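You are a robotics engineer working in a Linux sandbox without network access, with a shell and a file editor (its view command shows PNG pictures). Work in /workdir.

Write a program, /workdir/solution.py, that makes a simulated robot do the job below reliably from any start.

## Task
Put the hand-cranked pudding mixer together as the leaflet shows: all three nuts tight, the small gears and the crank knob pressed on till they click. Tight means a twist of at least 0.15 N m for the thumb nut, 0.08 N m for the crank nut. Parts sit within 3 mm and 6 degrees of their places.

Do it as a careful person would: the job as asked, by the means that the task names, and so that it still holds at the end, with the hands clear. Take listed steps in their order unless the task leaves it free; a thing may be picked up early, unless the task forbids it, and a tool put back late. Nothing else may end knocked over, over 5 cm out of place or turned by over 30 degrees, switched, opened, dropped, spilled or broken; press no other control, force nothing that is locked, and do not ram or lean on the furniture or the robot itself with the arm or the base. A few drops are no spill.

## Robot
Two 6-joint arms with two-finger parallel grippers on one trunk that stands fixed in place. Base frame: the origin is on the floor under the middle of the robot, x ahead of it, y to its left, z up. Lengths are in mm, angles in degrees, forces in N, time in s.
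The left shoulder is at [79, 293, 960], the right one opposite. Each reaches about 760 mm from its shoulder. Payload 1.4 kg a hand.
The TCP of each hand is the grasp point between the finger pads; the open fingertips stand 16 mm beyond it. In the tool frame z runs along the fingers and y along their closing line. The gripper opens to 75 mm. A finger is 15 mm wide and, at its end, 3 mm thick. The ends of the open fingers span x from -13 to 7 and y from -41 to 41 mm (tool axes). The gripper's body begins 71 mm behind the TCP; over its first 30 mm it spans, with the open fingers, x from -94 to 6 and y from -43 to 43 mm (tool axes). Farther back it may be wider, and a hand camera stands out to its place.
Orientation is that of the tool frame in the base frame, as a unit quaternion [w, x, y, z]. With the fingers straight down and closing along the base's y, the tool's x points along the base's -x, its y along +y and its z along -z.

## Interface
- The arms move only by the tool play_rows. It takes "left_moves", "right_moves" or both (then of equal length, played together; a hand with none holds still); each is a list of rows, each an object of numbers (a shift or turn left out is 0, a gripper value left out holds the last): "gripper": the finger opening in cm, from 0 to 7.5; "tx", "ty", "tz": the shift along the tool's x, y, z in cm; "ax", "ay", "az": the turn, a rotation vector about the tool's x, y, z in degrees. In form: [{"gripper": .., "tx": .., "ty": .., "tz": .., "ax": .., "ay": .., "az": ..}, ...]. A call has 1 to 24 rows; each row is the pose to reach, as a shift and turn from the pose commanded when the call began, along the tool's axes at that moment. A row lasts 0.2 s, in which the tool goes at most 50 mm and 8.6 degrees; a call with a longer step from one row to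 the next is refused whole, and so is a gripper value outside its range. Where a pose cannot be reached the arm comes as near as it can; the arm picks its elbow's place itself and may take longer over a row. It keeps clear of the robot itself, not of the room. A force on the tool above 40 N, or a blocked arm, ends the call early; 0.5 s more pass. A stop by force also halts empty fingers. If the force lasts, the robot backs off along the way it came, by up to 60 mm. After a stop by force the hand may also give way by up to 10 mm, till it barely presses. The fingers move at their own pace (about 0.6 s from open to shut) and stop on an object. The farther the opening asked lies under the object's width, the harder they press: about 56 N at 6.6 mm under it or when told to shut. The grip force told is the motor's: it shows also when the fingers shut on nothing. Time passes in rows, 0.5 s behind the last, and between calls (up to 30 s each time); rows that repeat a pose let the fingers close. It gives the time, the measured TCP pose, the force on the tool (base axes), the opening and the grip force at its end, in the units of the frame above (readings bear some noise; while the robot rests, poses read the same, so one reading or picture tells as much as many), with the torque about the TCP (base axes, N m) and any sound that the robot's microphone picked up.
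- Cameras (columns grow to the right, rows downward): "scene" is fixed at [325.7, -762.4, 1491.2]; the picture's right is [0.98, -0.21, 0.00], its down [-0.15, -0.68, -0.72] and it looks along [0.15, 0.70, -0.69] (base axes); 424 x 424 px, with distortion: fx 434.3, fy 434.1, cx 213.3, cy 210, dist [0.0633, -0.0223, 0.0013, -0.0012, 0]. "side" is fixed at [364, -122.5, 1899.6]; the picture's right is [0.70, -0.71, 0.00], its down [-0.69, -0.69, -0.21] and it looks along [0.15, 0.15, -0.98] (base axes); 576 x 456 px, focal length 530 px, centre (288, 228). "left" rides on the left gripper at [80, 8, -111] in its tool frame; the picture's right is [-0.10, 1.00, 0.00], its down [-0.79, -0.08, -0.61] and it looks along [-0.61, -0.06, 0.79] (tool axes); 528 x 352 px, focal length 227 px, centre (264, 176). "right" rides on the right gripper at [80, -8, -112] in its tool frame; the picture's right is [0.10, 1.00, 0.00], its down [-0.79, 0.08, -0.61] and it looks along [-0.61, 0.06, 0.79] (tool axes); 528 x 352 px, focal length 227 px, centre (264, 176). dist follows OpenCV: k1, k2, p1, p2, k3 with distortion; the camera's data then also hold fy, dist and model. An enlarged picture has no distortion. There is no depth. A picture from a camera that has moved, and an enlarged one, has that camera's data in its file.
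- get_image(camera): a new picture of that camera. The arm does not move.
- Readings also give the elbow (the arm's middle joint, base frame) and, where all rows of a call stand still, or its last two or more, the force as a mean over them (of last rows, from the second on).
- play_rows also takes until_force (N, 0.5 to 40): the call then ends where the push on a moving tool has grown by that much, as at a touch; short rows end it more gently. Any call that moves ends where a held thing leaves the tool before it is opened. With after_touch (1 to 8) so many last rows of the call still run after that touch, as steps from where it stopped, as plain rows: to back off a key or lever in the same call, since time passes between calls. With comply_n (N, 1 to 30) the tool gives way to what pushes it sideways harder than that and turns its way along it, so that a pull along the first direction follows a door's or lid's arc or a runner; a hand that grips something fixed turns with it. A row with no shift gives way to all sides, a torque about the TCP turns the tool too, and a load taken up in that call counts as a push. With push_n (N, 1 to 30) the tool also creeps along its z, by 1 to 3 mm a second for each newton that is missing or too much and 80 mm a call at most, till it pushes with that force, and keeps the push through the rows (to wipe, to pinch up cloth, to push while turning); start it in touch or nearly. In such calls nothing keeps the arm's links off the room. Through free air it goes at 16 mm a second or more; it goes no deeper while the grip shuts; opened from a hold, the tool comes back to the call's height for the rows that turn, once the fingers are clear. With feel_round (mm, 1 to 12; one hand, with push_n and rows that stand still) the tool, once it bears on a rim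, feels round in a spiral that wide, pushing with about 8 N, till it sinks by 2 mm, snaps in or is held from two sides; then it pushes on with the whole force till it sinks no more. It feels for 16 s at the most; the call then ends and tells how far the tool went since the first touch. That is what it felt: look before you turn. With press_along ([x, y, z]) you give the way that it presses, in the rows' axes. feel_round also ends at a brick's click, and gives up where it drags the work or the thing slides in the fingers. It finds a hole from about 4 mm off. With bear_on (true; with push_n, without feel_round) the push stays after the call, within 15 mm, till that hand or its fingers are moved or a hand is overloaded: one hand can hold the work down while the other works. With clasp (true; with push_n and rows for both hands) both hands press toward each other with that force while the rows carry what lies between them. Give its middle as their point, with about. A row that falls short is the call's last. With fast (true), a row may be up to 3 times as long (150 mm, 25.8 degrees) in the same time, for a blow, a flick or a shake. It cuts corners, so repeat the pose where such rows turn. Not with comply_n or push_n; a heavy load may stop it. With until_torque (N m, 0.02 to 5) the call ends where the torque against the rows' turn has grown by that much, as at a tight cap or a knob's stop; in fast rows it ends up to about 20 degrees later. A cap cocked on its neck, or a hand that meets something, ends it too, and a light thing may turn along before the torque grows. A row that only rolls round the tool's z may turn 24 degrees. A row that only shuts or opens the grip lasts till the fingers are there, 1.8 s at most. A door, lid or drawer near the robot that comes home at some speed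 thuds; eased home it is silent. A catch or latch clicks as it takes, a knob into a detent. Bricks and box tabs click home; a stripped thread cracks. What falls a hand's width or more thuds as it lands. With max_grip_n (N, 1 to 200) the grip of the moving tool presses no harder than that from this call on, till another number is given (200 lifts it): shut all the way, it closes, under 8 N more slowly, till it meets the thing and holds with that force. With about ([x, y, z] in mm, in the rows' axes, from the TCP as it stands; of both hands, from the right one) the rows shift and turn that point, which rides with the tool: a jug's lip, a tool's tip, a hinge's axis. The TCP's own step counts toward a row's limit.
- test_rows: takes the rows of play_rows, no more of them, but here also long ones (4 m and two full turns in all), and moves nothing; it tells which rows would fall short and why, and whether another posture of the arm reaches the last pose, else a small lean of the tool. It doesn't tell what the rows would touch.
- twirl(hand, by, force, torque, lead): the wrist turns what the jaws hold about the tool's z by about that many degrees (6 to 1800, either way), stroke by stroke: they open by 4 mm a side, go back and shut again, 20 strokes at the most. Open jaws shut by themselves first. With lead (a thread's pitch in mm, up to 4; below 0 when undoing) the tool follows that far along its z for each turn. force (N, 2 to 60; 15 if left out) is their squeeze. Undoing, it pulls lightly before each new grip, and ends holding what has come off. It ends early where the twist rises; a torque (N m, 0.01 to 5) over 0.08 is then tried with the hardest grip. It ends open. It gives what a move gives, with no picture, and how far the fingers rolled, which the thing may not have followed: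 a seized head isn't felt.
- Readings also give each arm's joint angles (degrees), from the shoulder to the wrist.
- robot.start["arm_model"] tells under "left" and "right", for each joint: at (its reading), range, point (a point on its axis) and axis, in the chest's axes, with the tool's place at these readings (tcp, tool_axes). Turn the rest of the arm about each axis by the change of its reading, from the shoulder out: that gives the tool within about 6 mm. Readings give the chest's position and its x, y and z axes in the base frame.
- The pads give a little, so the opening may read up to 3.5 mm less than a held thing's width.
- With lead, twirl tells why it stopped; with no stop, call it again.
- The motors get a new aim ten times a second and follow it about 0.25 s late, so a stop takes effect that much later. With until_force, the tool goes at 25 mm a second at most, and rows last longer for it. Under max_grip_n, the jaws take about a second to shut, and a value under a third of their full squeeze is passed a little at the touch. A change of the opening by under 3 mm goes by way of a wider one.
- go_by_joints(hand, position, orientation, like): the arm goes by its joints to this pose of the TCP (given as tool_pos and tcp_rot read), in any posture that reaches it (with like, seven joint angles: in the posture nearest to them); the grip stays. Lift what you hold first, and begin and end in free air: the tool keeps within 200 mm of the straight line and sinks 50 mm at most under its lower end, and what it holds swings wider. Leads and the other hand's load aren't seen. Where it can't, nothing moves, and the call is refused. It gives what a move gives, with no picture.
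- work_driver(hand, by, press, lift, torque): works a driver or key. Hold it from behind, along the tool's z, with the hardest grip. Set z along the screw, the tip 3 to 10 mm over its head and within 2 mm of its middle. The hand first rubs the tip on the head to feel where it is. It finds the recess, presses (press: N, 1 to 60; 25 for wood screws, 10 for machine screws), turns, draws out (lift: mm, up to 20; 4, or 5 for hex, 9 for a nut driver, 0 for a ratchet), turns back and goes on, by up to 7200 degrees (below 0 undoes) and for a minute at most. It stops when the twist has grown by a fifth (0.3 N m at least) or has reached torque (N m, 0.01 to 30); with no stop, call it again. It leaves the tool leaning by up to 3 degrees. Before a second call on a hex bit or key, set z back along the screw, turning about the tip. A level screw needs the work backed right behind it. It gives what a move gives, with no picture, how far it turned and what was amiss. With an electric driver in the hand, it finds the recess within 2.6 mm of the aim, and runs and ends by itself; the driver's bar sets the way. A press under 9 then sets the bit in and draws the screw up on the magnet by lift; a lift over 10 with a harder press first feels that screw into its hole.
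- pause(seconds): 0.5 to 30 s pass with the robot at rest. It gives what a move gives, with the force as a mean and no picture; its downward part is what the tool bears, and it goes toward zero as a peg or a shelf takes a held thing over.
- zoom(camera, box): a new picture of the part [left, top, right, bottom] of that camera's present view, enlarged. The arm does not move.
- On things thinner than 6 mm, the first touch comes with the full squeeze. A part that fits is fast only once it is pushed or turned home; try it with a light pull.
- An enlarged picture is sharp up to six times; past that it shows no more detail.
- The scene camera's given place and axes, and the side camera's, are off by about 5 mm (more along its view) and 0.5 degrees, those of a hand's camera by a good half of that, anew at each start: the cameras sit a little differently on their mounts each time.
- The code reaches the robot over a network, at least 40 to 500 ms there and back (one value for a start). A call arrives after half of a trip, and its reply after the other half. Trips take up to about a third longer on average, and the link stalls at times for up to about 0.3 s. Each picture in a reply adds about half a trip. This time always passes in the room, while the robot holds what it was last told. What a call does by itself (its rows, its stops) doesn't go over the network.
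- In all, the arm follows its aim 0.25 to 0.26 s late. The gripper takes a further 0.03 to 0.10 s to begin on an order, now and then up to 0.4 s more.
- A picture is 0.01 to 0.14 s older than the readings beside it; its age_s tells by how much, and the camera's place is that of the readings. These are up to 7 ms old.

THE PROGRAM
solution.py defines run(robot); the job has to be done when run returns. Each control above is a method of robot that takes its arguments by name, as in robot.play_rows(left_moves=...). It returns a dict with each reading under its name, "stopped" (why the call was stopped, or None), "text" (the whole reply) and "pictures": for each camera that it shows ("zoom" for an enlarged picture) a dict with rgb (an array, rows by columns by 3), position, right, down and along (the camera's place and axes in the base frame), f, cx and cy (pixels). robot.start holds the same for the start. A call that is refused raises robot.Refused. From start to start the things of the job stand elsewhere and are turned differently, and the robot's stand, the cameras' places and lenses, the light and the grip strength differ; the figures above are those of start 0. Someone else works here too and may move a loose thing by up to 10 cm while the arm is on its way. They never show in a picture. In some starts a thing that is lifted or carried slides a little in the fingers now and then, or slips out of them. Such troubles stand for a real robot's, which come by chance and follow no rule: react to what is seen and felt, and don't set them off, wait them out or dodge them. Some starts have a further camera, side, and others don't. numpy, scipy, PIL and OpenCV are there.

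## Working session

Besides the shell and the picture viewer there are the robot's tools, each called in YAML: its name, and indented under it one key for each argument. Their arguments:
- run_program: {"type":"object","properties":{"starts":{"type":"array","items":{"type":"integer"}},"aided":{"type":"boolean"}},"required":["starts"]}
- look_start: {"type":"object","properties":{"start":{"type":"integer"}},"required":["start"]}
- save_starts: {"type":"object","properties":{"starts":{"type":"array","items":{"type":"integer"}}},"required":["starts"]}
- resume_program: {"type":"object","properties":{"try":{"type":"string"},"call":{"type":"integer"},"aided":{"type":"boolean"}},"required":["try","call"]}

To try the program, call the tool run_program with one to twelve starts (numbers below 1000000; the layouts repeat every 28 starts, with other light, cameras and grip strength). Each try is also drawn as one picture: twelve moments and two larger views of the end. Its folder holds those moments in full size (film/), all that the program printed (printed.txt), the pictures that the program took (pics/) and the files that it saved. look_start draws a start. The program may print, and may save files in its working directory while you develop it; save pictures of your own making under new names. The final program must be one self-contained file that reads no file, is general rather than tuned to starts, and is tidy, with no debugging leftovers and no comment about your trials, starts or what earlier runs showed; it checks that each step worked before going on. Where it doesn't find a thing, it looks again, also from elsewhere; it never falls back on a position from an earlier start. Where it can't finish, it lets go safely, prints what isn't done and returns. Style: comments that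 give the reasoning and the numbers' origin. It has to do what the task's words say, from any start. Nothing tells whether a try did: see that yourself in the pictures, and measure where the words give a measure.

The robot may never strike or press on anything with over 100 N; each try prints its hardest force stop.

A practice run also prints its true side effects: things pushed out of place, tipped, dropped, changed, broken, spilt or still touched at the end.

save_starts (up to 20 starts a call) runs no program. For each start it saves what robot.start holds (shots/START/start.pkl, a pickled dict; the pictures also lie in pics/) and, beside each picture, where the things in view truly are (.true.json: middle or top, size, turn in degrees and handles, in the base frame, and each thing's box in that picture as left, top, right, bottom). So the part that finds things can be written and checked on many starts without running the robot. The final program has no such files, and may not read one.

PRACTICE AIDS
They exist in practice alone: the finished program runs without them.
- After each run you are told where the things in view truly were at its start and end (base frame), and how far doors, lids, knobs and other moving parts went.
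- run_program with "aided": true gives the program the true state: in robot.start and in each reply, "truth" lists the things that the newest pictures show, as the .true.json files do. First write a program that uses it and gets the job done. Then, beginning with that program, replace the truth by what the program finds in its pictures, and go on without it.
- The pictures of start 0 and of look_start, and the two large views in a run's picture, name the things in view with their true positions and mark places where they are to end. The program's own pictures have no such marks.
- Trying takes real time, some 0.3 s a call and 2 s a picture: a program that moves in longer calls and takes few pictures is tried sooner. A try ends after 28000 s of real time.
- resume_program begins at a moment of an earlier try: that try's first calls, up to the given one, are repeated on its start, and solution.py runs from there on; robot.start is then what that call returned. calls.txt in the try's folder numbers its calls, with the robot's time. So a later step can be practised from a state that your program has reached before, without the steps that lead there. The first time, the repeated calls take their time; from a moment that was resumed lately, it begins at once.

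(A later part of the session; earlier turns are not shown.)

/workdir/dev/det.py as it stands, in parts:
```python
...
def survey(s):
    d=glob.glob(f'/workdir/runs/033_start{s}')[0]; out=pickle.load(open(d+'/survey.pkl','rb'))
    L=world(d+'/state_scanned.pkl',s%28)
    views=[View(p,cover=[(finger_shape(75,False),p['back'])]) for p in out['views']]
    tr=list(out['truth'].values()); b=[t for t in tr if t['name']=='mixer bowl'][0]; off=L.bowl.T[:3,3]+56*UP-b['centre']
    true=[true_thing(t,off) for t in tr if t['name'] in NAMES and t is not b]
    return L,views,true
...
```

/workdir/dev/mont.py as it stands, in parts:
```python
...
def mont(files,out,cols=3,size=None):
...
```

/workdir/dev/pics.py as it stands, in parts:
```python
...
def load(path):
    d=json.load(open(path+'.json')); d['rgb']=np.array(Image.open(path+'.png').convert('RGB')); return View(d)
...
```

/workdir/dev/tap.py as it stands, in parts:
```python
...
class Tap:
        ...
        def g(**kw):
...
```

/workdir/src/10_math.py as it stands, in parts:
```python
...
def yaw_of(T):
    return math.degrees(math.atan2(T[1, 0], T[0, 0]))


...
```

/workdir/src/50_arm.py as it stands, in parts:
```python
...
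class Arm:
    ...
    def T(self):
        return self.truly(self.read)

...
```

```bash
cd /workdir && cat src/80_hands.py src/85_mixer.py; for f in build tap state truth lib det collect e1 e3; do echo "# ---- $f"; cat dev/$f.py; done
```

```text
# ======================================================================================
# Taking, carrying and putting down
# ======================================================================================

def levelled(T, yaw=None):
    return upright(T[:3, 3], yaw_of(T) if yaw is None else yaw)


class Handler(Lookout):

    def __init__(self, robot):
        super().__init__(robot)
        self.reserved = []      # outlines on the table within which nothing may be put down
        self.known_table = None

    def loose(self):
        return [thing for thing in self.things if thing.kind.handles and thing not in self.mounted]

    def on_table(self, point):
        """How far inside the stretch that is known to be table a point lies: things stood all round it."""
        if self.known_table is None:
            feet = [apply(thing.T, thing.kind.rim) for thing in self.things if thing is not self.bowl]
            self.known_table = cv2.convexHull(np.concatenate(feet)[:, :2].astype(np.float32))
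        return cv2.pointPolygonTest(self.known_table, (float(point[0]), float(point[1])), True)

    # ---- one part ----

    def pick(self, thing, arm, grip):
        """Take a standing part. The hand keeps its planned heading where the part is round."""
        yaw = yaw_of(thing.T) if thing.kind.spins is ANY else None

        def tool():
            return levelled(thing.T, yaw) @ inv(grip.hold)

        self.go(arm, hover_over(arm, tool(), grip.rise), grip.gape)
        arm.approach(hover_over(arm, tool(), grip.rise))
        if not self.look_at(arm, thing):
            raise Trouble(f"the {thing.kind.name} is not where it was")
        arm.approach(hover_over(arm, tool(), grip.rise))
        arm.move(tool(), pace=8)
        debug("down", gap(arm.T, tool()))
        self.look_at(arm, thing, 3)
        for _ in range(2):
            miss = gap(arm.T, tool())
            if norm(miss[:2]) > 1.8 or abs(miss[2]) > 1.5:
                arm.play([nudged(arm.aim, -0.7 * miss)])
                debug("down", gap(arm.T, tool()))
        arm.play([arm.aim] * 2, 0)
        debug("shut", gap(arm.T, tool()), arm.opening, arm.reply[arm.name + "_grip_force"])
        if not grip.width - 4.5 < arm.opening < grip.width + 2:
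            raise Trouble(f"the fingers did not get hold of the {thing.kind.name}")
        hold = inv(arm.T) @ thing.T
        # The fingers have drawn the handle to the middle between them.
        arm.held, arm.hold = thing, shifted(hold, [0, -apply(hold, thing.kind.handles[grip.handle][0])[1], 0])
        self.withdraw(arm, 15)
        view = arm.close_up(apply(arm.T @ arm.hold, thing.shape.corners), 5)
        self.sight_held(arm, view)

    def let_go(self, arm, grip):
        thing = arm.held
        thing.T, arm.held = arm.T @ arm.hold, None
        arm.play([arm.aim] * 2, grip.gape)
        arm.settle()
        self.withdraw(arm, grip.rise)

    def withdraw(self, arm, rise):
        """Straight up, or as far as the arm's reach allows."""
        for height in np.arange(rise, 0, -4):
            hover = hover_over(arm, arm.T, height)
            if hover is not None:
                arm.move(hover, pace=8)
                return

    def put_down(self, arm, grip, T):
        thing, tool = arm.held, T @ inv(arm.hold)
        self.go(arm, shifted(tool, 12 * UP))
        arm.approach(shifted(tool, 8 * UP), 2)
        arm.move(shifted(tool, -2 * UP), pace=2.5)
        debug("put", gap(arm.T, tool), arm.force)
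        self.let_go(arm, grip)
        thing.T = upright([*thing.T[:2, 3], T[2, 3]], yaw_of(thing.T))
        self.look_at(arm, thing)

    def ways_to_take(self, thing):
        """The best ways to take a part; whatever is in the way of all of them is set aside first."""
        for _ in range(3):
            relief = self.relief([thing])
            takes = takings(self.arms, thing.kind, thing.T, relief)
            if not takes or takes[0].cost > 6.5:
                takes = sorted(takes + takings(self.arms, thing.kind, thing.T, relief, True), key=lambda move: move.cost)
            if takes:
                return takes
            others = sorted((other for other in self.loose() if other is not thing),
                            key=lambda other: norm(other.T[:3, 3] - thing.T[:3, 3]))[:5]
            for blocker in others + [None]:
                relief = self.relief([thing] + ([blocker] if blocker else others))
                takes = takings(self.arms, thing.kind, thing.T, relief, True)
                if takes:
                    break
            else:
                break
            hand = apply(thing.T @ inv(takes[0].grip.hold), hand_points(75, 1))
            self.reserved.append(cv2.convexHull(hand[:, :2].astype(np.float32)))
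            try:
                self.set_aside(blocker or others[0])
            finally:
                self.reserved.pop()
        raise Trouble(f"no hand can take the {thing.kind.name}")

    def spots(self, thing, wanted, relief):
        """Free places for a part, best first: handy for the arm that works at `wanted`."""
        arm, found = reach_of(self.arms, wanted)[0], []
        middle = (thing.kind.rim.min(0) + thing.kind.rim.max(0)) / 2
        for x in range(280, 640, 20):
            for y in range(-700, 701, 20):
                spot = np.array([x, y, 0.0])
                floor = float(relief.under(spot))
                if floor < TABLE + 5 and self.on_table(spot) > 25 and norm(apply(thing.T, middle)[:2] - spot[:2]) > 30:
                    far = norm((spot - arm.linkage.base)[:2])
                    cost = max(far - 420, 300 - far, 0) / 30 + norm((spot - wanted)[:2]) / 400
                    found.append((cost + 0.8 * sum(relief.under(spot, beside) > floor + 9 for beside in (44, 60)), spot + floor * UP))
        return sorted(found, key=lambda pair: pair[0]), middle

    def set_aside(self, thing, goals=None, wanted=None):
        """Put a part on a free and handy spot, turned as nearly as may be like one of the goals."""
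        takes, relief = self.ways_to_take(thing), self.relief([thing])
        wanted = goals[0][:3, 3] if goals else self.workplace[:3, 3]
        spots, middle = self.spots(thing, wanted, relief)
        best, tried = None, 0
        for cost, spot in spots:
            if best and (best.cost < cost + takes[0].cost + 0.5 or tried > 12):
                break
            poses = [upright(spot, yaw_of(thing.T) + spin) @ pose(-middle) for spin in ANY]
            poses = [T for T in poses if self.is_free(thing, T, relief)]
            tried += bool(poses)
            for T in poses if goals and thing.kind.spins is not ANY else [None] * bool(poses):
                askew = 0 if T is None else min(abs(wrap(yaw_of(T) - yaw_of(goal))) for goal in goals) / 30
                move = bringing(takes[:60], poses if T is None else [T], 25, relief)
                if move and (not best or move.cost + cost + askew < best.cost):
                    best = Move(move.cost + cost + askew, move.arm, move.grip, move.goal)
        if not best:
            raise Trouble(f"there is no place to put the {thing.kind.name}")
        debug("ASIDE", thing.kind.name, thing.T[:3, 3].round(), best.arm.name, best.grip.tilt, best.grip.handle, round(best.cost, 1), best.goal[:3, 3].round(), round(yaw_of(best.goal)))
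        self.carry(thing, best, lambda goal: self.put_down(best.arm, best.grip, goal))

    def is_free(self, thing, T, relief):
        rim = apply(T, thing.kind.rim)
        if relief.under(apply(T, thing.kind.points), 14).max() > T[2, 3] + 0.5 or min(map(self.on_table, rim[::4])) < 5:
            return False
        return not any(cv2.pointPolygonTest(outline, (float(x), float(y)), True) > -12
                       for outline in self.reserved for x, y, _ in rim[::2])

    def carry(self, thing, move, then):
        """Take the part; a round one may end turned otherwise, so that the hand's heading is as planned."""
        self.pick(thing, move.arm, move.grip)
        goal = move.goal
        if thing.kind.spins is ANY:
            goal = levelled(goal, yaw_of(goal @ inv(move.grip.hold) @ move.arm.hold))
        return then(goal)

    def align(self, arm, seat, above, looks=2, away=np.zeros(3)):
        """Bring the held part to `above` mm over its seat (a pose in the bowl's frame), by sight."""
        def tool():
            return shifted(self.bowl.T @ seat, above * UP) @ inv(arm.hold)

        for k in range(looks):
            arm.approach(tool(), 2, away)
            self.sight_both(arm)
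            debug("align", gap(arm.T @ arm.hold, shifted(self.bowl.T @ seat, above * UP)), arm.lag)
        arm.approach(tool(), 1, away)

    def sight_both(self, arm):
        """See the held part and the mixer from the same place, so that the arm's errors cancel."""
        wide = arm.picture()
        close = arm.close_up(apply(arm.T @ arm.hold, arm.held.shape.corners), 12)
        wide.T = close.T
        self.sight_held(arm, close)
        wide.cover = close.cover = arm.cover()
        self.sight_mixer([wide, close])

    # ---- the bowl ----

    def choose_workplace(self):
        """Where the bowl should stand, so that an upright hand can turn all three nuts."""
        start, others, options = levelled(self.bowl.T), [t for t in self.things if t is not self.bowl], []
        for dx in range(-260, 1, 15):
            for dy in range(-120, 121, 15):
                for turn in range(-90, 91, 15):
                    T = nudged(start, np.array([dx, dy, 0, 0, 0, turn]))
                    far = [reach_of(self.arms, apply(T, [x, 0, 0]))[1] for x in (-STUD, 0, STUD)]
                    other = max(norm((T[:3, 3] - arm.linkage.base)[:2]) for arm in self.arms)
                    cost = sum(max(r - 430, 330 - r, 0) for r in far) / 14 + max(other - 500, 0) / 40
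                    if self.on_table(T[:3, 3]) > 35:
                        options.append((cost + math.hypot(dx, dy) / 200 + abs(turn) / 50, T))
        best = None
        for cost, T in sorted(options, key=lambda pair: pair[0]):
            if best and best[0] <= cost:
                break
            swept = swept_by(slide_poses(start, T), others)
            if all(thing.kind.handles for thing in swept):
                cost += sum(2.0 if thing.kind in (BEATER, BRIDGE, LID) else 0.8 for thing in swept)
                if (not best or cost < best[0]) and self.rim_grip(T, swept):
                    best = cost, T, swept
        if not best:
            raise Trouble("there is no place within reach for the bowl")
        debug("WORKPLACE", round(best[0], 1), start[:3, 3].round(), best[1][:3, 3].round(), round(yaw_of(best[1])), [t.kind.name for t in best[2]])
        return best[1]

    def rim_grip(self, T, but=()):
        """The best (arm, pose of the tool on the bowl) for sliding the bowl to T."""
        relief, poses, found = self.relief([self.bowl, *but]), slide_poses(levelled(self.bowl.T), T), []
        for arm in self.arms:
            for grip in rim_grips():
                if arm.joints_for(shifted(poses[0] @ grip, 45 * UP)) is not None:
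                    costs = [strain(arm, P @ grip, 30, relief) for P in poses[:-1:4] + poses[-1:]]
                    if None not in costs:
                        # Pulled by the point that leads, the bowl follows without twisting the grip.
                        leads = unit(poses[0][:3, :3] @ (grip[:3, 3] * [1, 1, 0])) @ unit(T[:3, 3] - poses[0][:3, 3])
                        found.append((max(costs) - leads, arm, grip))
        return min(found, key=lambda option: option[0])[1:] if found else None

    def bring_bowl(self):
        self.workplace = self.choose_workplace()
        poses = slide_poses(levelled(self.bowl.T), self.workplace)
        track = np.concatenate([apply(T, at_height(ring(112), 0)) for T in poses] + [apply(poses[-1], BOWL.rim)])
        self.reserved.append(cv2.convexHull(track[:, :2].astype(np.float32)))
        for thing in sorted(swept_by(poses, self.loose()), key=lambda thing: thing.T[0, 3]):
            self.set_aside(thing)
        self.reserved.pop()
        arm, grip = self.rim_grip(self.workplace)

        def tool(back=0):
            return levelled(self.bowl.T) @ grip @ pose([0, 0, -back])

        self.go(arm, tool(35), 30)
        arm.approach(tool(35))
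        self.sight_mixer([arm.picture()], 6)
        arm.approach(tool(30))
        arm.move(tool(), pace=8)
        arm.play([arm.aim] * 2, 0)
        debug("rim", arm.opening, gap(arm.T, tool()))
        held = inv(arm.T) @ self.bowl.T
        self.workplace[2, 3] = self.bowl.T[2, 3]
        path = slide_poses(levelled(self.bowl.T), self.workplace)
        aims = [arm.aim]
        for T in path:
            aims += between(aims[-1], arm.aim_for(shifted(T @ grip, 1.0 * UP)), 8)
        arm.play(aims[1:] + aims[-1:])
        debug("slid", arm.opening, arm.force, gap(arm.T @ held, self.workplace))
        self.bowl.T = levelled(arm.T @ held)
        arm.play([arm.aim] * 2, 30)
        arm.move(arm.T @ pose([0, 0, -35]), pace=8)
        self.sight_mixer([arm.picture()], 8)


# ======================================================================================
# Putting the mixer together
# ======================================================================================

class Fitter(Handler):

    def fetch(self, kind, seats, rise, steepest=90):
        """Take a part of that kind so that it can be brought down on one of the seats (poses in the
        bowl's frame) from `rise` mm above. Returns the arm, its grip and the seat."""
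        for hop in range(5):
            goals, options = spun([self.bowl.T @ seat for seat in seats], kind.spins), []
            things = [thing for thing in self.loose() if thing.kind is kind]
            for thing in things:
                relief = self.relief([thing])
                takes = [take for take in takings(self.arms, kind, thing.T, relief) if take.grip.tilt <= steepest]
                move = bringing(takes, goals, rise, relief)
                options += [(move, thing)] if move else []
            move, thing = min(options, key=lambda pair: pair[0].cost, default=(None, None))
            if move and move.cost < 9 + 3 * hop:
                debug("FETCH", kind.name, thing.T[:3, 3].round(), move.arm.name, move.grip.tilt, round(move.cost, 1))
                return move.arm, move.grip, self.carry(thing, move, lambda goal: levelled(inv(self.bowl.T) @ goal))
            self.set_aside(thing or min(things, key=lambda thing: reach_of(self.arms, thing.T[:3, 3])[1]), goals)
        raise Trouble(f"no hand can bring the {kind.name} to its place")

    def offset(self, arm, seat):
        """The held part's shift and turn from its seat."""
        return gap(arm.T @ arm.hold, self.bowl.T @ seat)

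    def lower(self, arm, seat, above, pace=2.0):
        arm.move(shifted(self.bowl.T @ seat, above * UP) @ inv(arm.hold), pace)
        debug("  lower", above, self.offset(arm, seat), arm.force)

    def insert(self, arm, seat, entry, away=np.zeros(3)):
< truncated lines 289-313 >
... run + [yaw] if fits else []
                    if len(run) > 1 and (not best or len(run) - tilt / 4 > best[0]):
                        best = len(run) - tilt / 4, arm, grip, run[-1], run[0]
        if not best:
            raise Trouble(f"no hand can turn the {kind.name}")
        return best[1:]

    def wind(self, nut, seat, start, torque):
        """Screw a nut, which rests on its thread `start` mm over the seat, down and tight."""
        arm, grip, first, last = self.winding(seat, nut.kind)
        debug("WIND", arm.name, grip.tilt, first, last)

        def tool(yaw, above):
            return shifted(levelled(self.bowl.T @ seat, yaw), above * UP) @ inv(grip.hold)

        def sweep(a, b, above, pace, **options):
            aims = [arm.aim]
            for yaw in np.linspace(a, b, math.ceil(abs(b - a) / pace) + 1)[1:]:
                aims += between(aims[-1], arm.aim_for(tool(yaw, above)), 20)
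            stopped = arm.play(aims[1:], **options)
            return stopped, a + wrap(yaw_of(arm.T @ grip.hold) - (a + b) / 2) + (b - a) / 2

        def look():
            view = arm.picture()
            self.sight_mixer([view])
            self.look_at(arm, nut, 2)
            return (inv(self.bowl.T @ seat) @ nut.T)[2, 3]

        height = start
        self.go(arm, tool(first, height + 20), grip.gape)
        arm.approach(tool(first, height + 20))
        look()
        arm.move(tool(first, height), pace=6)
        for stroke in range(24):
            arm.play([arm.aim], 0, max_grip_n=14)
            stopped, yaw = sweep(first, last, height - 3, 7, until_torque=0.08)
            debug("  stroke", stroke, round(first - yaw), stopped, arm.opening, arm.reply[arm.name + "_moment"])
            height = max(height - 1.25 * (first - yaw) / 360, 0)
            arm.play([arm.aim], grip.gape)
            sweep(yaw, first, height, 7)
            arm.settle()
            nut.T = shifted(levelled(self.bowl.T @ seat, yaw_of(nut.T)), height * UP)
            debug("  height", round(height, 1), round(look(), 1), truth_near(self, nut.kind, seat))
            if stopped:
                break
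        for _ in range(3):
            arm.play([arm.aim], 0, max_grip_n=30)
            stopped, yaw = sweep(first, first - 30, -2, 2, until_torque=torque)
            debug("  tighten", round(first - yaw), stopped, arm.opening, arm.reply[arm.name + "_moment"])
            arm.play([arm.aim], grip.gape)
            sweep(yaw, first, 0, 7)
            arm.settle()
            debug("  height", round(look(), 1), truth_near(self, nut.kind, seat))
            if stopped:
                break
        arm.play(arm.line(arm.aim_for(tool(first, 25)), 8), max_grip_n=200)
# ---- build
#!/usr/bin/env python3
"""build.py exp.py [state.pkl]"""
import sys,glob,pickle,base64,zlib,math
src=''.join(open(f).read() for f in sorted(glob.glob('/workdir/src/*.py')))
L={s:{n:(round(float(T[0,3])),round(float(T[1,3])),round(math.degrees(math.atan2(T[1,0],T[0,0])))) for n,T in l if n in('bowl','bridge','lid tray','gear tray')} for s,l in pickle.load(open('/workdir/dev/layouts.pkl','rb')).items()}
src+=''.join(open('/workdir/dev/'+f).read() for f in('tap.py','truth.py','state.py'))+f'\nLAYOUTS={L}\n'
blob=None
if len(sys.argv)>2:
    raw=open(sys.argv[2],'rb').read(); blob=base64.b64encode(zlib.compress(raw)).decode(); print('call',pickle.loads(raw)['calls'])
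src+=f'BLOB={blob!r}\n'+open(sys.argv[1]).read()
compile(src,'solution','exec'); open('/workdir/solution.py','w').write(src)
# ---- tap

import pickle, time
np.set_printoptions(suppress=True, linewidth=200, precision=2)
def debug(*a):
    with open('debug.txt','a') as f: print(*a,file=f)
class Tap:
    """records calls"""
    def __init__(s, robot):
        s._r = robot; s.start = s.start0 = robot.start; s.Refused = robot.Refused; s.log = [('start', {}, None)]; s.truth = robot.start.get('truth'); s.before=0
        s.seen=list(s.truth or []); s.pics=0
    def __getattr__(s, name):
        f = getattr(s._r, name)
        def g(**kw):
            try: r = f(**kw)
            except s.Refused as e:
                debug('REFUSED',name,e); raise
            s.log.append((name, kw, None))
            extra=[l for l in r['text'].split('\n') if not any(k in l for k in('time:','_tool_pos','_tcp_rot','_contact_force','_moment','_grip_','_joint angles','_elbow','chest','joints allow','mean force','.png','age_s'))]
            if extra and name not in('get_image','zoom'): debug('   >>',len(s.log)-1+s.before,name,' | '.join(extra)[:400])
            if r.get('truth'):
                s.truth = r['truth']; names={t['name'] for t in s.truth}
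                s.seen=list(s.truth)+[t for t in s.seen if t['name'] not in names]
            s.last=r
            return r
        return g
# ---- state
import base64, zlib
KINDS={k.name:k for k in PARTS+(BOWL,LID_TRAY,GEAR_TRAY)}
def dump(L,tag):
    th=L.things
    d=dict(things=[(t.kind.name,t.T) for t in th],mounted=[th.index(t) for t in L.mounted],
        start={k:L.robot.start0[k] for k in('arm_model','chest position')},
        arms=[dict({k:getattr(a,k) for k in('errors','aim','lag','tries','mount','told_mount','hold')},held=th.index(a.held) if a.held else None) for a in L.arms],
        attrs={k:v for k,v in vars(L).items() if isinstance(v,(int,float,bool,np.ndarray,np.floating))})
    n=len(L.robot.log)-1+L.robot.before
    d['calls']=n; pickle.dump(d,open(f'state_{tag}.pkl','wb')); debug('== STATE',tag,'call',n)
def restore(cls,robot,blob):
    d=pickle.loads(zlib.decompress(base64.b64decode(blob)))
    st=dict(robot._r.pause(seconds=0.5)); st.update(d['start'])
    st['pictures']={n:robot._r.get_image(camera=n)['pictures'][n] for n in('left','right')}
    robot.start=robot.start0=st; robot.before=d['calls']+3
    L=cls(robot); L.things=[Thing(KINDS[n],pose(T[:3,3],Rotation.from_matrix(T[:3,:3]).as_matrix())) for n,T in d['things']]; L.mounted=[L.things[i] for i in d['mounted']]
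    L.bowl=[t for t in L.things if t.kind is BOWL][0]; vars(L).update(d['attrs'])
    for a,s in zip(L.arms,d['arms']):
        vars(a).update(s); a.held=None if s['held'] is None else L.things[s['held']]; a.told_mounts=[a.told_mount]
    return L
def truth_of(L,kind,near=None):
    """true pose relative to the bowl of the things of that kind (centre offset, tilt)"""
    T=L.robot.seen; b=[t for t in T if t['name']=='mixer bowl'][0]; B=inv(upright(np.array(b['centre'])-[0,0,56],b['yaw']))
    return [(apply(B,t['centre']).round(1).tolist(),round(wrap(t['yaw']-b['yaw'])),t['tilt'],t['foot_top_z']) for t in T if NAMES.get(t['name']) is kind]
def aided_things(L):
    tr=[t for t in L.robot.seen if t['name'] in NAMES]; b=[t for t in tr if t['name']=='mixer bowl'][0]
    off=L.bowl.T[:3,3]+56*UP-b['centre']
    if abs(wrap(yaw_of(L.bowl.T)-b['yaw']))>90: L.bowl.T=L.bowl.T@upright([0,0,0],180)
    th=[true_thing(t,off) for t in tr if t is not b]; have={t.kind for t in th}
    lay=min(LAYOUTS.values(),key=lambda l:norm(np.array(l['bowl'][:2])-b['centre'][:2])+norm(np.array(l['bridge'][:2])-[t for t in tr if t['name']=='gear bridge'][0]['centre'][:2]))
    for k in(LID_TRAY,GEAR_TRAY):
        if k not in have: x,y,yaw=lay[k.name]; th.append(Thing(k,upright([x+off[0],y+off[1],TABLE],yaw)))
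    L.things=[L.bowl]+th; L.surveyed=True
def truth_near(L,kind,seat):
    T=L.robot.seen; b=[t for t in T if t['name']=='mixer bowl'][0]
    yaw=b['yaw']+np.clip(wrap(yaw_of(L.bowl.T)-b['yaw'],180),-.5,.5)+180*(abs(wrap(yaw_of(L.bowl.T)-b['yaw']))>90)
    S=upright(np.array(b['centre'])-[0,0,56],yaw)@seat
    c=[(gap(shifted(true_thing(t).T,(t['centre'][2]-t['size'][2]/2-t['foot_top_z'][0])*UP),S),t) for t in T if NAMES.get(t['name']) is kind]
    if not c: return None
    g,t=min(c,key=lambda p:norm(p[0][:3]))
    return g[:3].round(1).tolist(),round(g[5]),'tilt',t['tilt'],'yaw',t['yaw'],'bowl',b['yaw'],b['tilt']
def refresh(L):
    L.robot.get_image(camera='scene')
    b=[t for t in L.robot.seen if t['name']=='mixer bowl'][0]; off=L.bowl.T[:3,3]+56*UP-b['centre']
    for t in L.robot.seen:
        if t['name'] in NAMES and NAMES[t['name']].handles and t['foot_top_z'][0]<726:
            n=true_thing(t,off); c=[x for x in L.loose() if x.kind is n.kind]
            x=min(c,key=lambda x:norm(x.T[:3,3]-n.T[:3,3]))
            if norm(x.T[:3,3]-n.T[:3,3])>8: debug('refresh',n.kind.name,x.T[:3,3],n.T[:3,3]); x.T=n.T
def fetch(L,*a):
    try: return L.fetch(*a)
    except Trouble as e:
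        debug(e); refresh(L); return L.fetch(*a)
# ---- truth
NAMES={'mixer bowl':BOWL,'wire beater':BEATER,'gear bridge':BRIDGE,'large gear':LARGE_GEAR,'gear cover':COVER,'crank arm':CRANK,'splash lid':LID,'small gear':SMALL_GEAR,'thumb nut':THUMB_NUT,'crank nut':CRANK_NUT,'crank knob':KNOB,'grey lid tray':LID_TRAY,'grey gear tray':GEAR_TRAY}
def true_thing(t,off=(0,0,0)):
    k=NAMES[t['name']]; c={CRANK:[22,0,0],LID:[0,64,0]}.get(k,[0,0,0])
    return Thing(k,upright([*(np.array(t['centre'])+off)[:2],t['foot_top_z'][0]],t['yaw'])@pose(-np.array(c,float)))
def complete(things):
    """add the tray that the truth leaves out"""
    kinds=[t.kind for t in things]; bowl=things[kinds.index(BOWL)]
    if LID_TRAY not in kinds:
        br=things[kinds.index(BRIDGE)]; things.append(Thing(LID_TRAY,upright([*apply(br.T,[0,105.5,0])[:2],TABLE],yaw_of(br.T))))
    if GEAR_TRAY not in kinds:
        things.append(Thing(GEAR_TRAY,upright([min((448,498,548),key=lambda x:abs(x+95-bowl.T[0,3])),bowl.T[1,3]-290,TABLE],-90)))
    return things
# ---- lib
import glob, pickle, json, sys, os
_src=''.join(open(f).read() for f in sorted(glob.glob('/workdir/src/*.py')))
exec(compile(_src,'src','exec'))
from PIL import Image, ImageDraw
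sys.path.insert(0,'/workdir/dev')
from mont import mont
def draw(view,items,up=1,things=(),gain=1.0):
    im=np.clip(view.rgb*float(gain),0,255).astype(np.uint8)
    im=cv2.resize(im,None,fx=up,fy=up,interpolation=cv2.INTER_CUBIC)
    for k,(shape,T) in enumerate(items):
        p,t,w=view.outline(shape,T,list(things)+[i for j,i in enumerate(items) if j!=k])
        if len(p)==0: continue
        for u in (view.pixels(apply(T,p))+.5)*up-.5:
            cv2.circle(im,(int(round(u[0]*16)),int(round(u[1]*16))),8*(up>1)+4,[(255,0,255),(255,255,0),(0,255,255)][k%3],-1,cv2.LINE_AA,4)
    return im
def quat_pose(p,q): return pose(p,Rotation.from_quat([q[1],q[2],q[3],q[0]]).as_matrix())
def topview(view,T,z,ext,res,gain=1.):
    xs=np.arange(ext[0],ext[1],res); ys=np.arange(ext[3],ext[2],-res)
    X,Y=np.meshgrid(xs,ys); P=apply(T,np.stack([X,Y,0*X+z],-1))
    return np.clip(sample(view.rgb,view.pixels(P))*float(gain),0,255).astype(np.uint8)
# ---- det
exec(open('/workdir/dev/pics.py').read()); exec(open('/workdir/dev/truth.py').read())
import time
def debug(*a): pass
def survey(s):
    d=glob.glob(f'/workdir/runs/033_start{s}')[0]; out=pickle.load(open(d+'/survey.pkl','rb'))
    L=world(d+'/state_scanned.pkl',s%28)
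    views=[View(p,cover=[(finger_shape(75,False),p['back'])]) for p in out['views']]
    tr=list(out['truth'].values()); b=[t for t in tr if t['name']=='mixer bowl'][0]; off=L.bowl.T[:3,3]+56*UP-b['centre']
    true=[true_thing(t,off) for t in tr if t['name'] in NAMES and t is not b]
    return L,views,true
STARTS=[29,59,4,34,11,40,14,44,46,35]
# ---- collect
def pack(v): return dict(rgb=v.rgb,f=v.f,cx=v.centre[0]+.5,cy=v.centre[1]+.5,position=v.T[:3,3],right=v.T[:3,0],down=v.T[:3,1],along=v.T[:3,2],back=v.cover[0][1])
def run(robot):
    robot=Tap(robot); out=dict(truth={})
    try:
        L=Fitter(robot); t0=time.time(); L.learn_arms(); debug(time.time()-t0); dump(L,'cal')
        out['bowl']=L.bowl.T; views=[]
        for p in L.table_points():
            views+=L.scan([p])
            for t in robot.truth: out['truth'][t['name'],tuple(t['centre'][:2])]=t
        out['views']=[pack(v) for v in views]; debug(time.time()-t0,len(views)); dump(L,'scanned')
    finally:
        pickle.dump(out,open('survey.pkl','wb'))
# ---- e1
def simple(L,kind,seats,entry,clear,tag):
    arm,grip,seat=L.fetch(kind,seats,clear+18)
    L.go(arm,shifted(L.bowl.T@seat,(entry+12)*UP)@inv(arm.hold))
    L.align(arm,seat,entry+4); dump(L,tag+'_aligned')
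    if L.lower(arm,seat,entry-6)>entry-3: debug('STUCK'); dump(L,tag+'_stuck'); raise Trouble('stuck')
    L.lower(arm,seat,-3,3); th=arm.held
    L.let_go(arm,grip); L.mounted.append(th); th.T=L.bowl.T@seat
    v=arm.picture(); L.sight_mixer([v]); L.look_at(arm,th,3); debug('true',truth_of(L,kind)); dump(L,tag)
    return seat
def run(robot):
    robot=Tap(robot); L=Fitter(robot); L.learn_arms(); aided_things(L); dump(L,'cal')
    L.bring_bowl(); dump(L,'slid')
    seats=[pose([w*SOCKET,0,7]) for w in(1,-1)]
    for k in range(2):
        s=simple(L,BEATER,seats,20,83,f'beater{k}'); seats=[x for x in seats if norm(x[:3,3]-s[:3,3])>5]
    simple(L,BRIDGE,[pose([0,0,90])],22,22,'bridge')
# ---- e3
def push(L,arm,seat,Fs):
    for F in Fs:
        arm.play([arm.aim]*5,push_n=F,press_along=(arm.T[:3,:3].T@-UP).round(3).tolist()); f=arm.force; t=arm.reply['text']
        L.sight_both(arm); debug('push',F,f,L.offset(arm,seat),truth_near(L,arm.held.kind,seat))
        if 'heard' in t: break
def finish(L,arm,grip,seat,tag):
    th=arm.held; L.let_go(arm,grip); L.mounted.append(th); th.T=L.bowl.T@seat
    v=arm.picture(); L.sight_mixer([v]); L.look_at(arm,th,3); debug('END',tag,gap(th.T,L.bowl.T@seat),truth_near(L,th.kind,seat)); dump(L,tag); return th
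def step(L,kind,seats,entry,arrival,tag,click=False,down=-4):
    arm,grip,seat=fetch(L,kind,seats,max(entry,arrival)+16)
    away=(L.bowl.T@seat)[:3,1]*(kind is LID)
    L.go(arm,shifted(L.bowl.T@seat,(max(entry,arrival)+12)*UP+4*away)@inv(arm.hold)); dump(L,tag+'_over')
    if kind is LID:
        L.align(arm,seat@pose([0,3,0]),arrival+6,1,away); L.lower(arm,seat@pose([0,3,0]),entry+8,4)
    L.insert(arm,seat,entry,away)
    if click: push(L,arm,seat,(4,8,12,16,20))
    else: L.lower(arm,seat,down,3); L.sight_both(arm); debug('  end',L.offset(arm,seat),truth_near(L,kind,seat))
    return finish(L,arm,grip,seat,tag),seat
def run(robot):
    robot=Tap(robot); L=restore(Fitter,robot,BLOB)
    for a in L.arms: a.adrift=True
    lg=[t for t in L.mounted if t.kind is LARGE_GEAR][0]; arm=L.arms[1]
    v=arm.picture(apply(lg.T,lg.shape.corners),3); f=L.search(v,lg,2,30); debug('hex',f.score,gap(f.T,lg.T),truth_near(L,LARGE_GEAR,pose([0,0,98]))); lg.T=f.T
    yaw=wrap(yaw_of(inv(L.bowl.T)@lg.T),60); debug('hex',yaw)
    cr,cs=step(L,CRANK,[upright([0,0,122.5],yaw)],9.5,21,'crank')
    nut,seat=step(L,CRANK_NUT,[pose([0,0,132])],11.5,11.5,'cnut_on',down=3)
    L.wind(nut,seat,(inv(L.bowl.T@seat)@nut.T)[2,3],0.11); dump(L,'cnut')
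    L.look_at(arm,cr,3); debug('crank',truth_near(L,CRANK,cs))
    step(L,KNOB,[levelled(inv(L.bowl.T)@cr.T)@pose([THROW,0,7.8])],15,15,'knob',True)
    seats=[upright([0,0,84.5],y) for y in(0,180)]
    lid,s=step(L,LID,seats,5.5,37,'lid0')
    step(L,LID,[s@upright([0,0,0],180)],5.5,37,'lid1')
```

```bash
cd /workdir && sed -n 28,66p src/85_mixer.py; cat dev/pics.py dev/e7.py dev/e6.py | head -90; ls runs/033_start29 runs/033_start29/pics | head -60; cat dev/mont.py
```

```text
    def lower(self, arm, seat, above, pace=2.0):
        arm.move(shifted(self.bowl.T @ seat, above * UP) @ inv(arm.hold), pace)
        debug("  lower", above, self.offset(arm, seat), arm.force)

    def insert(self, arm, seat, entry, away=np.zeros(3)):
        """Get the held part started on its pin, which it meets `entry` mm over the seat."""
        for attempt in range(8):
            self.align(arm, seat, entry + 5, 1 if attempt else 2, away)
            self.lower(arm, seat, entry - 7)
            self.sight_both(arm)
            debug("  at", self.offset(arm, seat), "true", truth_near(self, arm.held.kind, seat))
            if self.offset(arm, seat)[2] < entry - 3:
                return
            debug("STUCK")
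            arm.play(arm.line(shifted(arm.aim, 12 * UP), 4))
        raise Trouble(f"the {arm.held.kind.name} does not go on")

    def winding(self, seat, kind):
        """The arm, its grip and the longest run of the hand's headings in which it can hold a nut on its stud."""
        relief, best = self.relief(), None
        for tilt in (0, 10, 20, 30):
            grip = Grip(kind, 1, 0, tilt, 10)
            for arm in self.arms:
                out = self.bowl.T[:3] @ seat[:, 3] - arm.linkage.base
                run, middle = [], math.degrees(math.atan2(out[1], out[0]))
                for yaw in middle + np.arange(-120, 121, 10):
                    tool = levelled(self.bowl.T @ seat, yaw) @ inv(grip.hold)
                    fits = strain(arm, tool, grip.gape, relief) is not None and all(
                        arm.joints_for(shifted(tool, up * UP), 6) is not None for up in (0, 25))
                    run = run + [yaw] if fits else []
                    if len(run) > 1 and (not best or len(run) - tilt / 4 > best[0]):
                        best = len(run) - tilt / 4, arm, grip, run[-1], run[0]
        if not best:
            raise Trouble(f"no hand can turn the {kind.name}")
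        return best[1:]

    def wind(self, nut, seat, start, torque):
        """Screw a nut, which rests on its thread `start` mm over the seat, down and tight."""
exec(open('/workdir/dev/orb.py').read())
KK={k.name:k for k in PARTS+(BOWL,LID_TRAY,GEAR_TRAY)}
def load(path):
    d=json.load(open(path+'.json')); d['rgb']=np.array(Image.open(path+'.png').convert('RGB')); return View(d)
def world(path,start,cls=Fitter):
    st=pickle.load(open(path,'rb')); r=type('R',(),{})(); r.start=pickle.load(open(f'/workdir/shots/{start}/start.pkl','rb')); r.start.update(st['start'])
    L=cls(r); L.things=[Thing(KK[n],T) for n,T in st['things']]; L.mounted=[L.things[i] for i in st['mounted']]
    L.bowl=[t for t in L.things if t.kind is BOWL][0]; vars(L).update(st['attrs'])
    for a,s in zip(L.arms,st['arms']):
        vars(a).update(s); a.held=None if s['held'] is None else L.things[s['held']]
    return L
def view_of(a,path,opening):
    v=load(path); a.read=v.told@inv(a.told_mount); a.opening=opening; v.T=a.T@a.mount; v.cover=a.cover(); return v
def debug(*a): print(*a)
def push(L,arm,seat,Fs):
    for F in Fs:
        arm.play([arm.aim]*5,push_n=F,press_along=(arm.T[:3,:3].T@-UP).round(3).tolist()); f=arm.force; t=arm.reply['text']
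        L.sight_both(arm); debug('push',F,f,L.offset(arm,seat),truth_near(L,arm.held.kind,seat))
        if 'heard' in t: break
def finish(L,arm,grip,seat,tag):
    th=arm.held; L.let_go(arm,grip); L.mounted.append(th); th.T=L.bowl.T@seat
    v=arm.picture(); L.sight_mixer([v]); L.look_at(arm,th,3); debug('END',tag,gap(th.T,L.bowl.T@seat),truth_near(L,th.kind,seat)); dump(L,tag); return th
def step(L,kind,seats,entry,arrival,tag,click=False,down=-4):
    arm,grip,seat=fetch(L,kind,seats,max(entry,arrival)+16)
    away=(L.bowl.T@seat)[:3,1]*(kind is LID)
    L.go(arm,shifted(L.bowl.T@seat,(max(entry,arrival)+12)*UP+4*away)@inv(arm.hold)); dump(L,tag+'_over')
    if kind is LID:
        L.align(arm,seat@pose([0,3,0]),arrival+6,1,away); L.lower(arm,seat@pose([0,3,0]),entry+8,4)
    L.insert(arm,seat,entry,away)
    if click: push(L,arm,seat,(4,8,12,16,20))
    else: L.lower(arm,seat,down,3); L.sight_both(arm); debug('  end',L.offset(arm,seat),truth_near(L,kind,seat))
    return finish(L,arm,grip,seat,tag),seat
def run(robot):
    robot=Tap(robot); L=restore(Fitter,robot,BLOB); arm=L.arms[1]
    for a in L.arms: a.adrift=True; a.settle()
    arm=L.arms[0]; cr=[t for t in L.mounted if t.kind is CRANK][0]; cs=upright([0,0,122.5],180)
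    nut=arm.held; arm.held=None; seat=pose([0,0,132]); nut.T=shifted(L.bowl.T@seat,7.5*UP); L.mounted.append(nut)
    L.withdraw(arm,24); L.sight_mixer([arm.picture()]); L.look_at(arm,nut,3); dump(L,'cnut_on')
    L.wind(nut,seat,(inv(L.bowl.T@seat)@nut.T)[2,3],0.11); dump(L,'cnut')
    arm=min(L.arms,key=lambda a:norm(a.T[:3,3]-cr.T[:3,3]))
    v=arm.picture(apply(cr.T,cr.shape.corners),20); f=L.search(v,cr,2,60); debug('crank',f.score,gap(f.T,cr.T),truth_near(L,CRANK,cs)); cr.T=f.T
    step(L,KNOB,[levelled(inv(L.bowl.T)@cr.T)@pose([THROW,0,7.8])],15,15,'knob',True)
    seats=[upright([0,0,84.5],y) for y in(0,180)]
    lid,s=step(L,LID,seats,5.5,37,'lid0')
    step(L,LID,[s@upright([0,0,0],180)],5.5,37,'lid1')
def push(L,arm,seat,Fs):
    for F in Fs:
        arm.play([arm.aim]*5,push_n=F,press_along=(arm.T[:3,:3].T@-UP).round(3).tolist()); f=arm.force; t=arm.reply['text']
        L.sight_both(arm); debug('push',F,f,L.offset(arm,seat),truth_near(L,arm.held.kind,seat))
        if 'heard' in t: break
def finish(L,arm,grip,seat,tag):
    th=arm.held; L.let_go(arm,grip); L.mounted.append(th); th.T=L.bowl.T@seat
    v=arm.picture(); L.sight_mixer([v]); L.look_at(arm,th,3); debug('END',tag,gap(th.T,L.bowl.T@seat),truth_near(L,th.kind,seat)); dump(L,tag); return th
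def step(L,kind,seats,entry,arrival,tag,click=False,down=-4):
    arm,grip,seat=fetch(L,kind,seats,max(entry,arrival)+16)
    away=(L.bowl.T@seat)[:3,1]*(kind is LID)
    L.go(arm,shifted(L.bowl.T@seat,(max(entry,arrival)+12)*UP+4*away)@inv(arm.hold)); dump(L,tag+'_over')
    if kind is LID:
        L.align(arm,seat@pose([0,3,0]),arrival+6,1,away); L.lower(arm,seat@pose([0,3,0]),entry+8,4)
    L.insert(arm,seat,entry,away)
    if click: push(L,arm,seat,(4,8,12,16,20))
    else: L.lower(arm,seat,down,3); L.sight_both(arm); debug('  end',L.offset(arm,seat),truth_near(L,kind,seat))
    return finish(L,arm,grip,seat,tag),seat
def run(robot):
    robot=Tap(robot); L=restore(Fitter,robot,BLOB); arm=L.arms[1]
    for a in L.arms: a.adrift=True; a.settle()
    cr=arm.held; arm.held=None; cs=upright([0,0,122.5],180); cr.T=L.bowl.T@cs; L.mounted.append(cr)
    arm.move(shifted(arm.T,35*UP),8); L.sight_mixer([arm.picture()]); L.look_at(arm,cr,3); dump(L,'crank')
    nut,seat=step(L,CRANK_NUT,[pose([0,0,132])],11.5,11.5,'cnut_on',down=3)
    L.wind(nut,seat,(inv(L.bowl.T@seat)@nut.T)[2,3],0.11); dump(L,'cnut')
    arm=min(L.arms,key=lambda a:norm(a.T[:3,3]-cr.T[:3,3]))
    v=arm.picture(apply(cr.T,cr.shape.corners),20); f=L.search(v,cr,2,60); debug('crank',f.score,gap(f.T,cr.T),truth_near(L,CRANK,cs)); cr.T=f.T
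    step(L,KNOB,[levelled(inv(L.bowl.T)@cr.T)@pose([THROW,0,7.8])],15,15,'knob',True)
    seats=[upright([0,0,84.5],y) for y in(0,180)]
    lid,s=step(L,LID,seats,5.5,37,'lid0')
    step(L,LID,[s@upright([0,0,0],180)],5.5,37,'lid1')
runs/033_start29:
calls.txt
debug.txt
film
film.png
pics
printed.txt
solution.py
state_cal.pkl
state_scanned.pkl
survey.pkl

runs/033_start29/pics:
000_left.json
000_left.png
000_right.json
000_right.png
000_scene.json
000_scene.png
000_side.json
000_side.png
004_scene.json
004_scene.png
005_side.json
005_side.png
007_left.json
007_left.png
008_zoom.json
008_zoom.png
012_left.json
012_left.png
013_zoom.json
013_zoom.png
018_left.json
018_left.png
019_zoom.json
019_zoom.png
023_left.json
023_left.png
024_zoom.json
024_zoom.png
027_left.json
027_left.png
028_zoom.json
028_zoom.png
032_left.json
032_left.png
033_zoom.json
033_zoom.png
040_right.json
040_right.png
041_zoom.json
041_zoom.png
045_right.json
045_right.png
046_zoom.json
046_zoom.png
050_right.json
050_right.png
051_zoom.json
import sys
from PIL import Image, ImageDraw
def mont(files,out,cols=3,size=None):
    ims=[Image.open(f).convert('RGB') if isinstance(f,str) else Image.fromarray(f) for f in files]
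    if size: ims=[i.resize((int(i.size[0]*size),int(i.size[1]*size)),Image.LANCZOS) for i in ims]
    w=max(i.size[0] for i in ims); h=max(i.size[1] for i in ims)
    W=Image.new('RGB',(w*min(cols,len(ims)),h*((len(ims)+cols-1)//cols)))
    for k,(i,f) in enumerate(zip(ims,files)):
        if isinstance(f,str): ImageDraw.Draw(i).text((2,2),f.split('/')[-1][:-4],fill='yellow')
        W.paste(i,((k%cols)*w,(k//cols)*h))
    W.save(out)
if __name__=='__main__':
    mont(sys.argv[3:],'/tmp/a.png',int(sys.argv[1]),float(sys.argv[2]))
```

View /workdir/start0/pics/000_side.png

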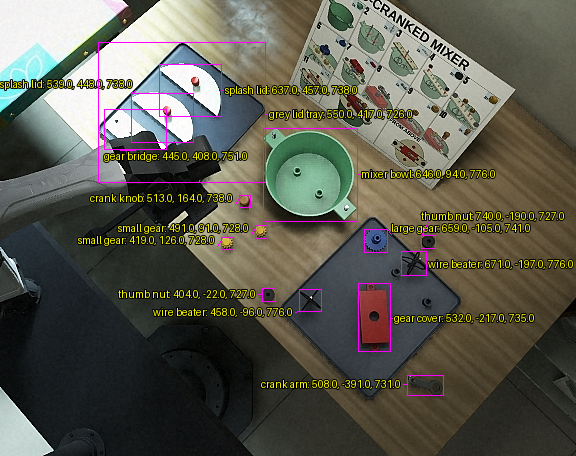

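```bash
cd /workdir && cat dev/orb.py | head -12; cat > /tmp/t1.py <<'E'
exec(open('/workdir/dev/det.py').read())
L,views,true=survey(11)
print(len(views),views[0].rgb.shape,views[0].f)
for t in true: print(t.kind.name,t.T[:3,3].round(),round(yaw_of(t.T)))
mont([v.rgb for v in views],'/tmp/a.png',6,0.6)
E
OMP_NUM_THREADS=1 timeout 100 python3 /tmp/t1.py
```

```text
exec(open('/workdir/dev/lib.py').read()); exec(open('/workdir/dev/ba.py').read())
np.set_printoptions(suppress=True,linewidth=250,precision=2)
def orbits(name,runs=None):
    """[(truth pose, [views])]"""
    res=[]
    for f in sorted(glob.glob('/workdir/runs/*/out.pkl')):
        if runs and not any(r in f for r in runs): continue
        out=pickle.load(open(f,'rb'))
        if not isinstance(out,dict) or 'off' not in out: continue
        O=[o for o in out['orbit'] if o[2]['name']==name]
        if not O: continue
        t=O[0][2]; T=upright([*(np.array(t['centre'])+out['off'])[:2],t['foot_top_z'][0]],t['yaw'])
24 (352, 528, 3) 454.5
beater [ 455. -273.  724.] 3
beater [ 716. -200.  720.] 113
bridge [475. 381. 724.] -95
large gear [402. -11. 720.] -36
cover [ 546. -199.  724.] -90
crank arm [ 565. -416.  720.] 24
splash lid [510. 410. 724.] -95
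splash lid [608. 401. 724.] -95
small gear [ 464. -413.  720.] 61
small gear [378. -71. 720.] 81
thumb nut [ 472. -170.  724.] 46
thumb nut [ 415. -141.  724.] 25
crank nut [382. 341. 720.] -130
crank knob [431. 133. 720.] -80
lid tray [579. 371. 720.] -95
gear tray [ 546. -244.  720.] -90
```

View /tmp/a.png

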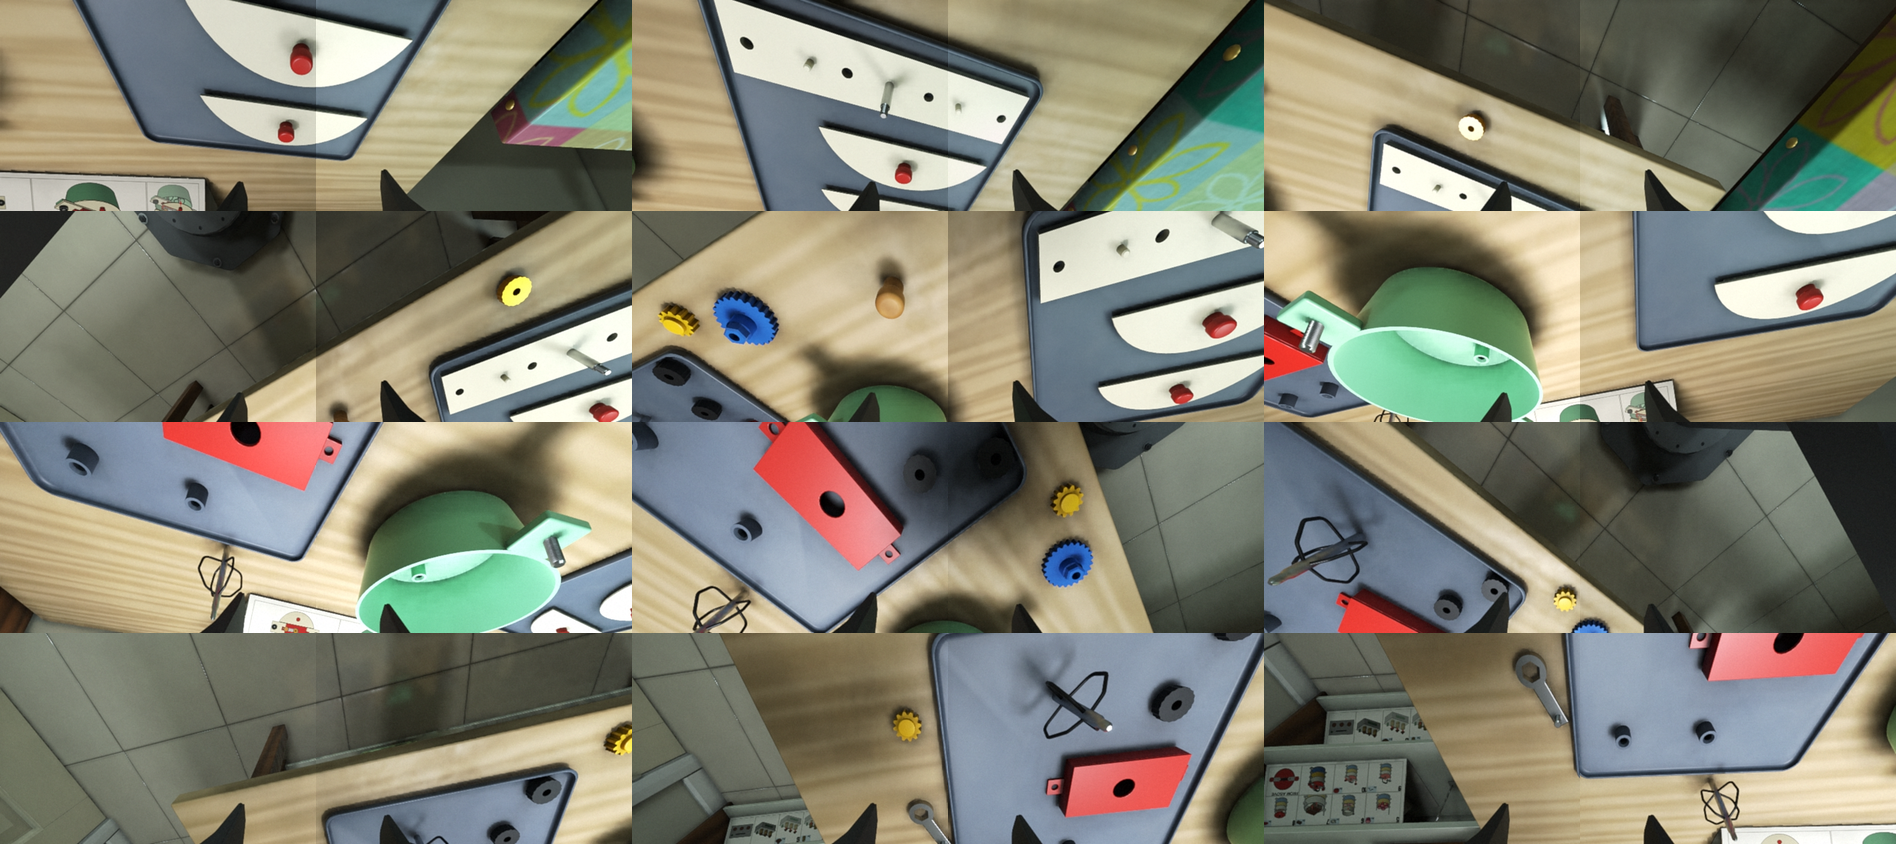

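```bash
cd /workdir && cat > /tmp/t1.py <<'E'
import pickle,numpy as np
L=pickle.load(open('dev/layouts.pkl','rb'))
for s,l in L.items():
    b=[T for n,T in l if n=='bowl'][0]; g=[T for n,T in l if n=='gear tray'][0]; lt=[T for n,T in l if n=='lid tray'][0]
    P=np.array([T[:2,3] for n,T in l if 'tray' not in n and n!='bowl'])-b[:2,3]
    print(s,b[:2,3].round(),(g[:2,3]-b[:2,3]).round(),(lt[:2,3]-b[:2,3]).round(),'x',P[:,0].min().round(),P[:,0].max().round(),'y',P[:,1].min().round(),P[:,1].max().round())
E
python3 /tmp/t1.py; python3 dev/mont.py 5 0.9 $(for s in $(seq 0 19); do ls shots/$s/pics/*scene.png | head -1; done)
```

```text
0 [646.  94.] [ -98. -288.] [-96. 323.] x -242.0 94.0 y -504.0 357.0
1 [583.  82.] [ -85. -282.] [-46. 307.] x -263.0 110.0 y -433.0 351.0
2 [549.  99.] [-101. -295.] [-62. 338.] x -269.0 124.0 y -503.0 372.0
3 [560.  86.] [-112. -282.] [-104.  316.] x -274.0 47.0 y -439.0 351.0
4 [ 455. -184.] [  -7. -272.] [  7. 263.] x -177.0 211.0 y -566.0 297.0
5 [540. 208.] [ -92. -304.] [-123.  302.] x -240.0 85.0 y -496.0 334.0
6 [606.   5.] [ -58. -300.] [-88. 303.] x -245.0 161.0 y -528.0 336.0
7 [635.  46.] [ -87. -292.] [-78. 343.] x -258.0 36.0 y -519.0 381.0
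8 [548.  44.] [-100. -290.] [-104.  292.] x -264.0 142.0 y -482.0 328.0
9 [548. 144.] [-100. -290.] [-120.  293.] x -270.0 106.0 y -476.0 326.0
10 [548. 144.] [-100. -292.] [-81. 299.] x -278.0 114.0 y -452.0 334.0
11 [602.  29.] [ -54. -275.] [-20. 341.] x -222.0 116.0 y -447.0 379.0
12 [641.  50.] [ -93. -296.] [-72. 309.] x -264.0 -9.0 y -479.0 359.0
13 [580.   7.] [ -82. -303.] [-66. 321.] x -266.0 45.0 y -459.0 355.0
14 [609. 151.] [-111. -304.] [-83. 294.] x -267.0 31.0 y -522.0 326.0
15 [553.  47.] [-105. -293.] [-120.  300.] x -302.0 119.0 y -459.0 335.0
16 [584.  59.] [ -86. -300.] [-72. 299.] x -272.0 76.0 y -494.0 334.0
17 [548.  44.] [-100. -288.] [-95. 325.] x -267.0 127.0 y -510.0 366.0
18 [598. 194.] [-100. -288.] [-96. 323.] x -244.0 117.0 y -516.0 367.0
19 [595. 201.] [ -97. -297.] [-119.  292.] x -279.0 115.0 y -450.0 326.0
```

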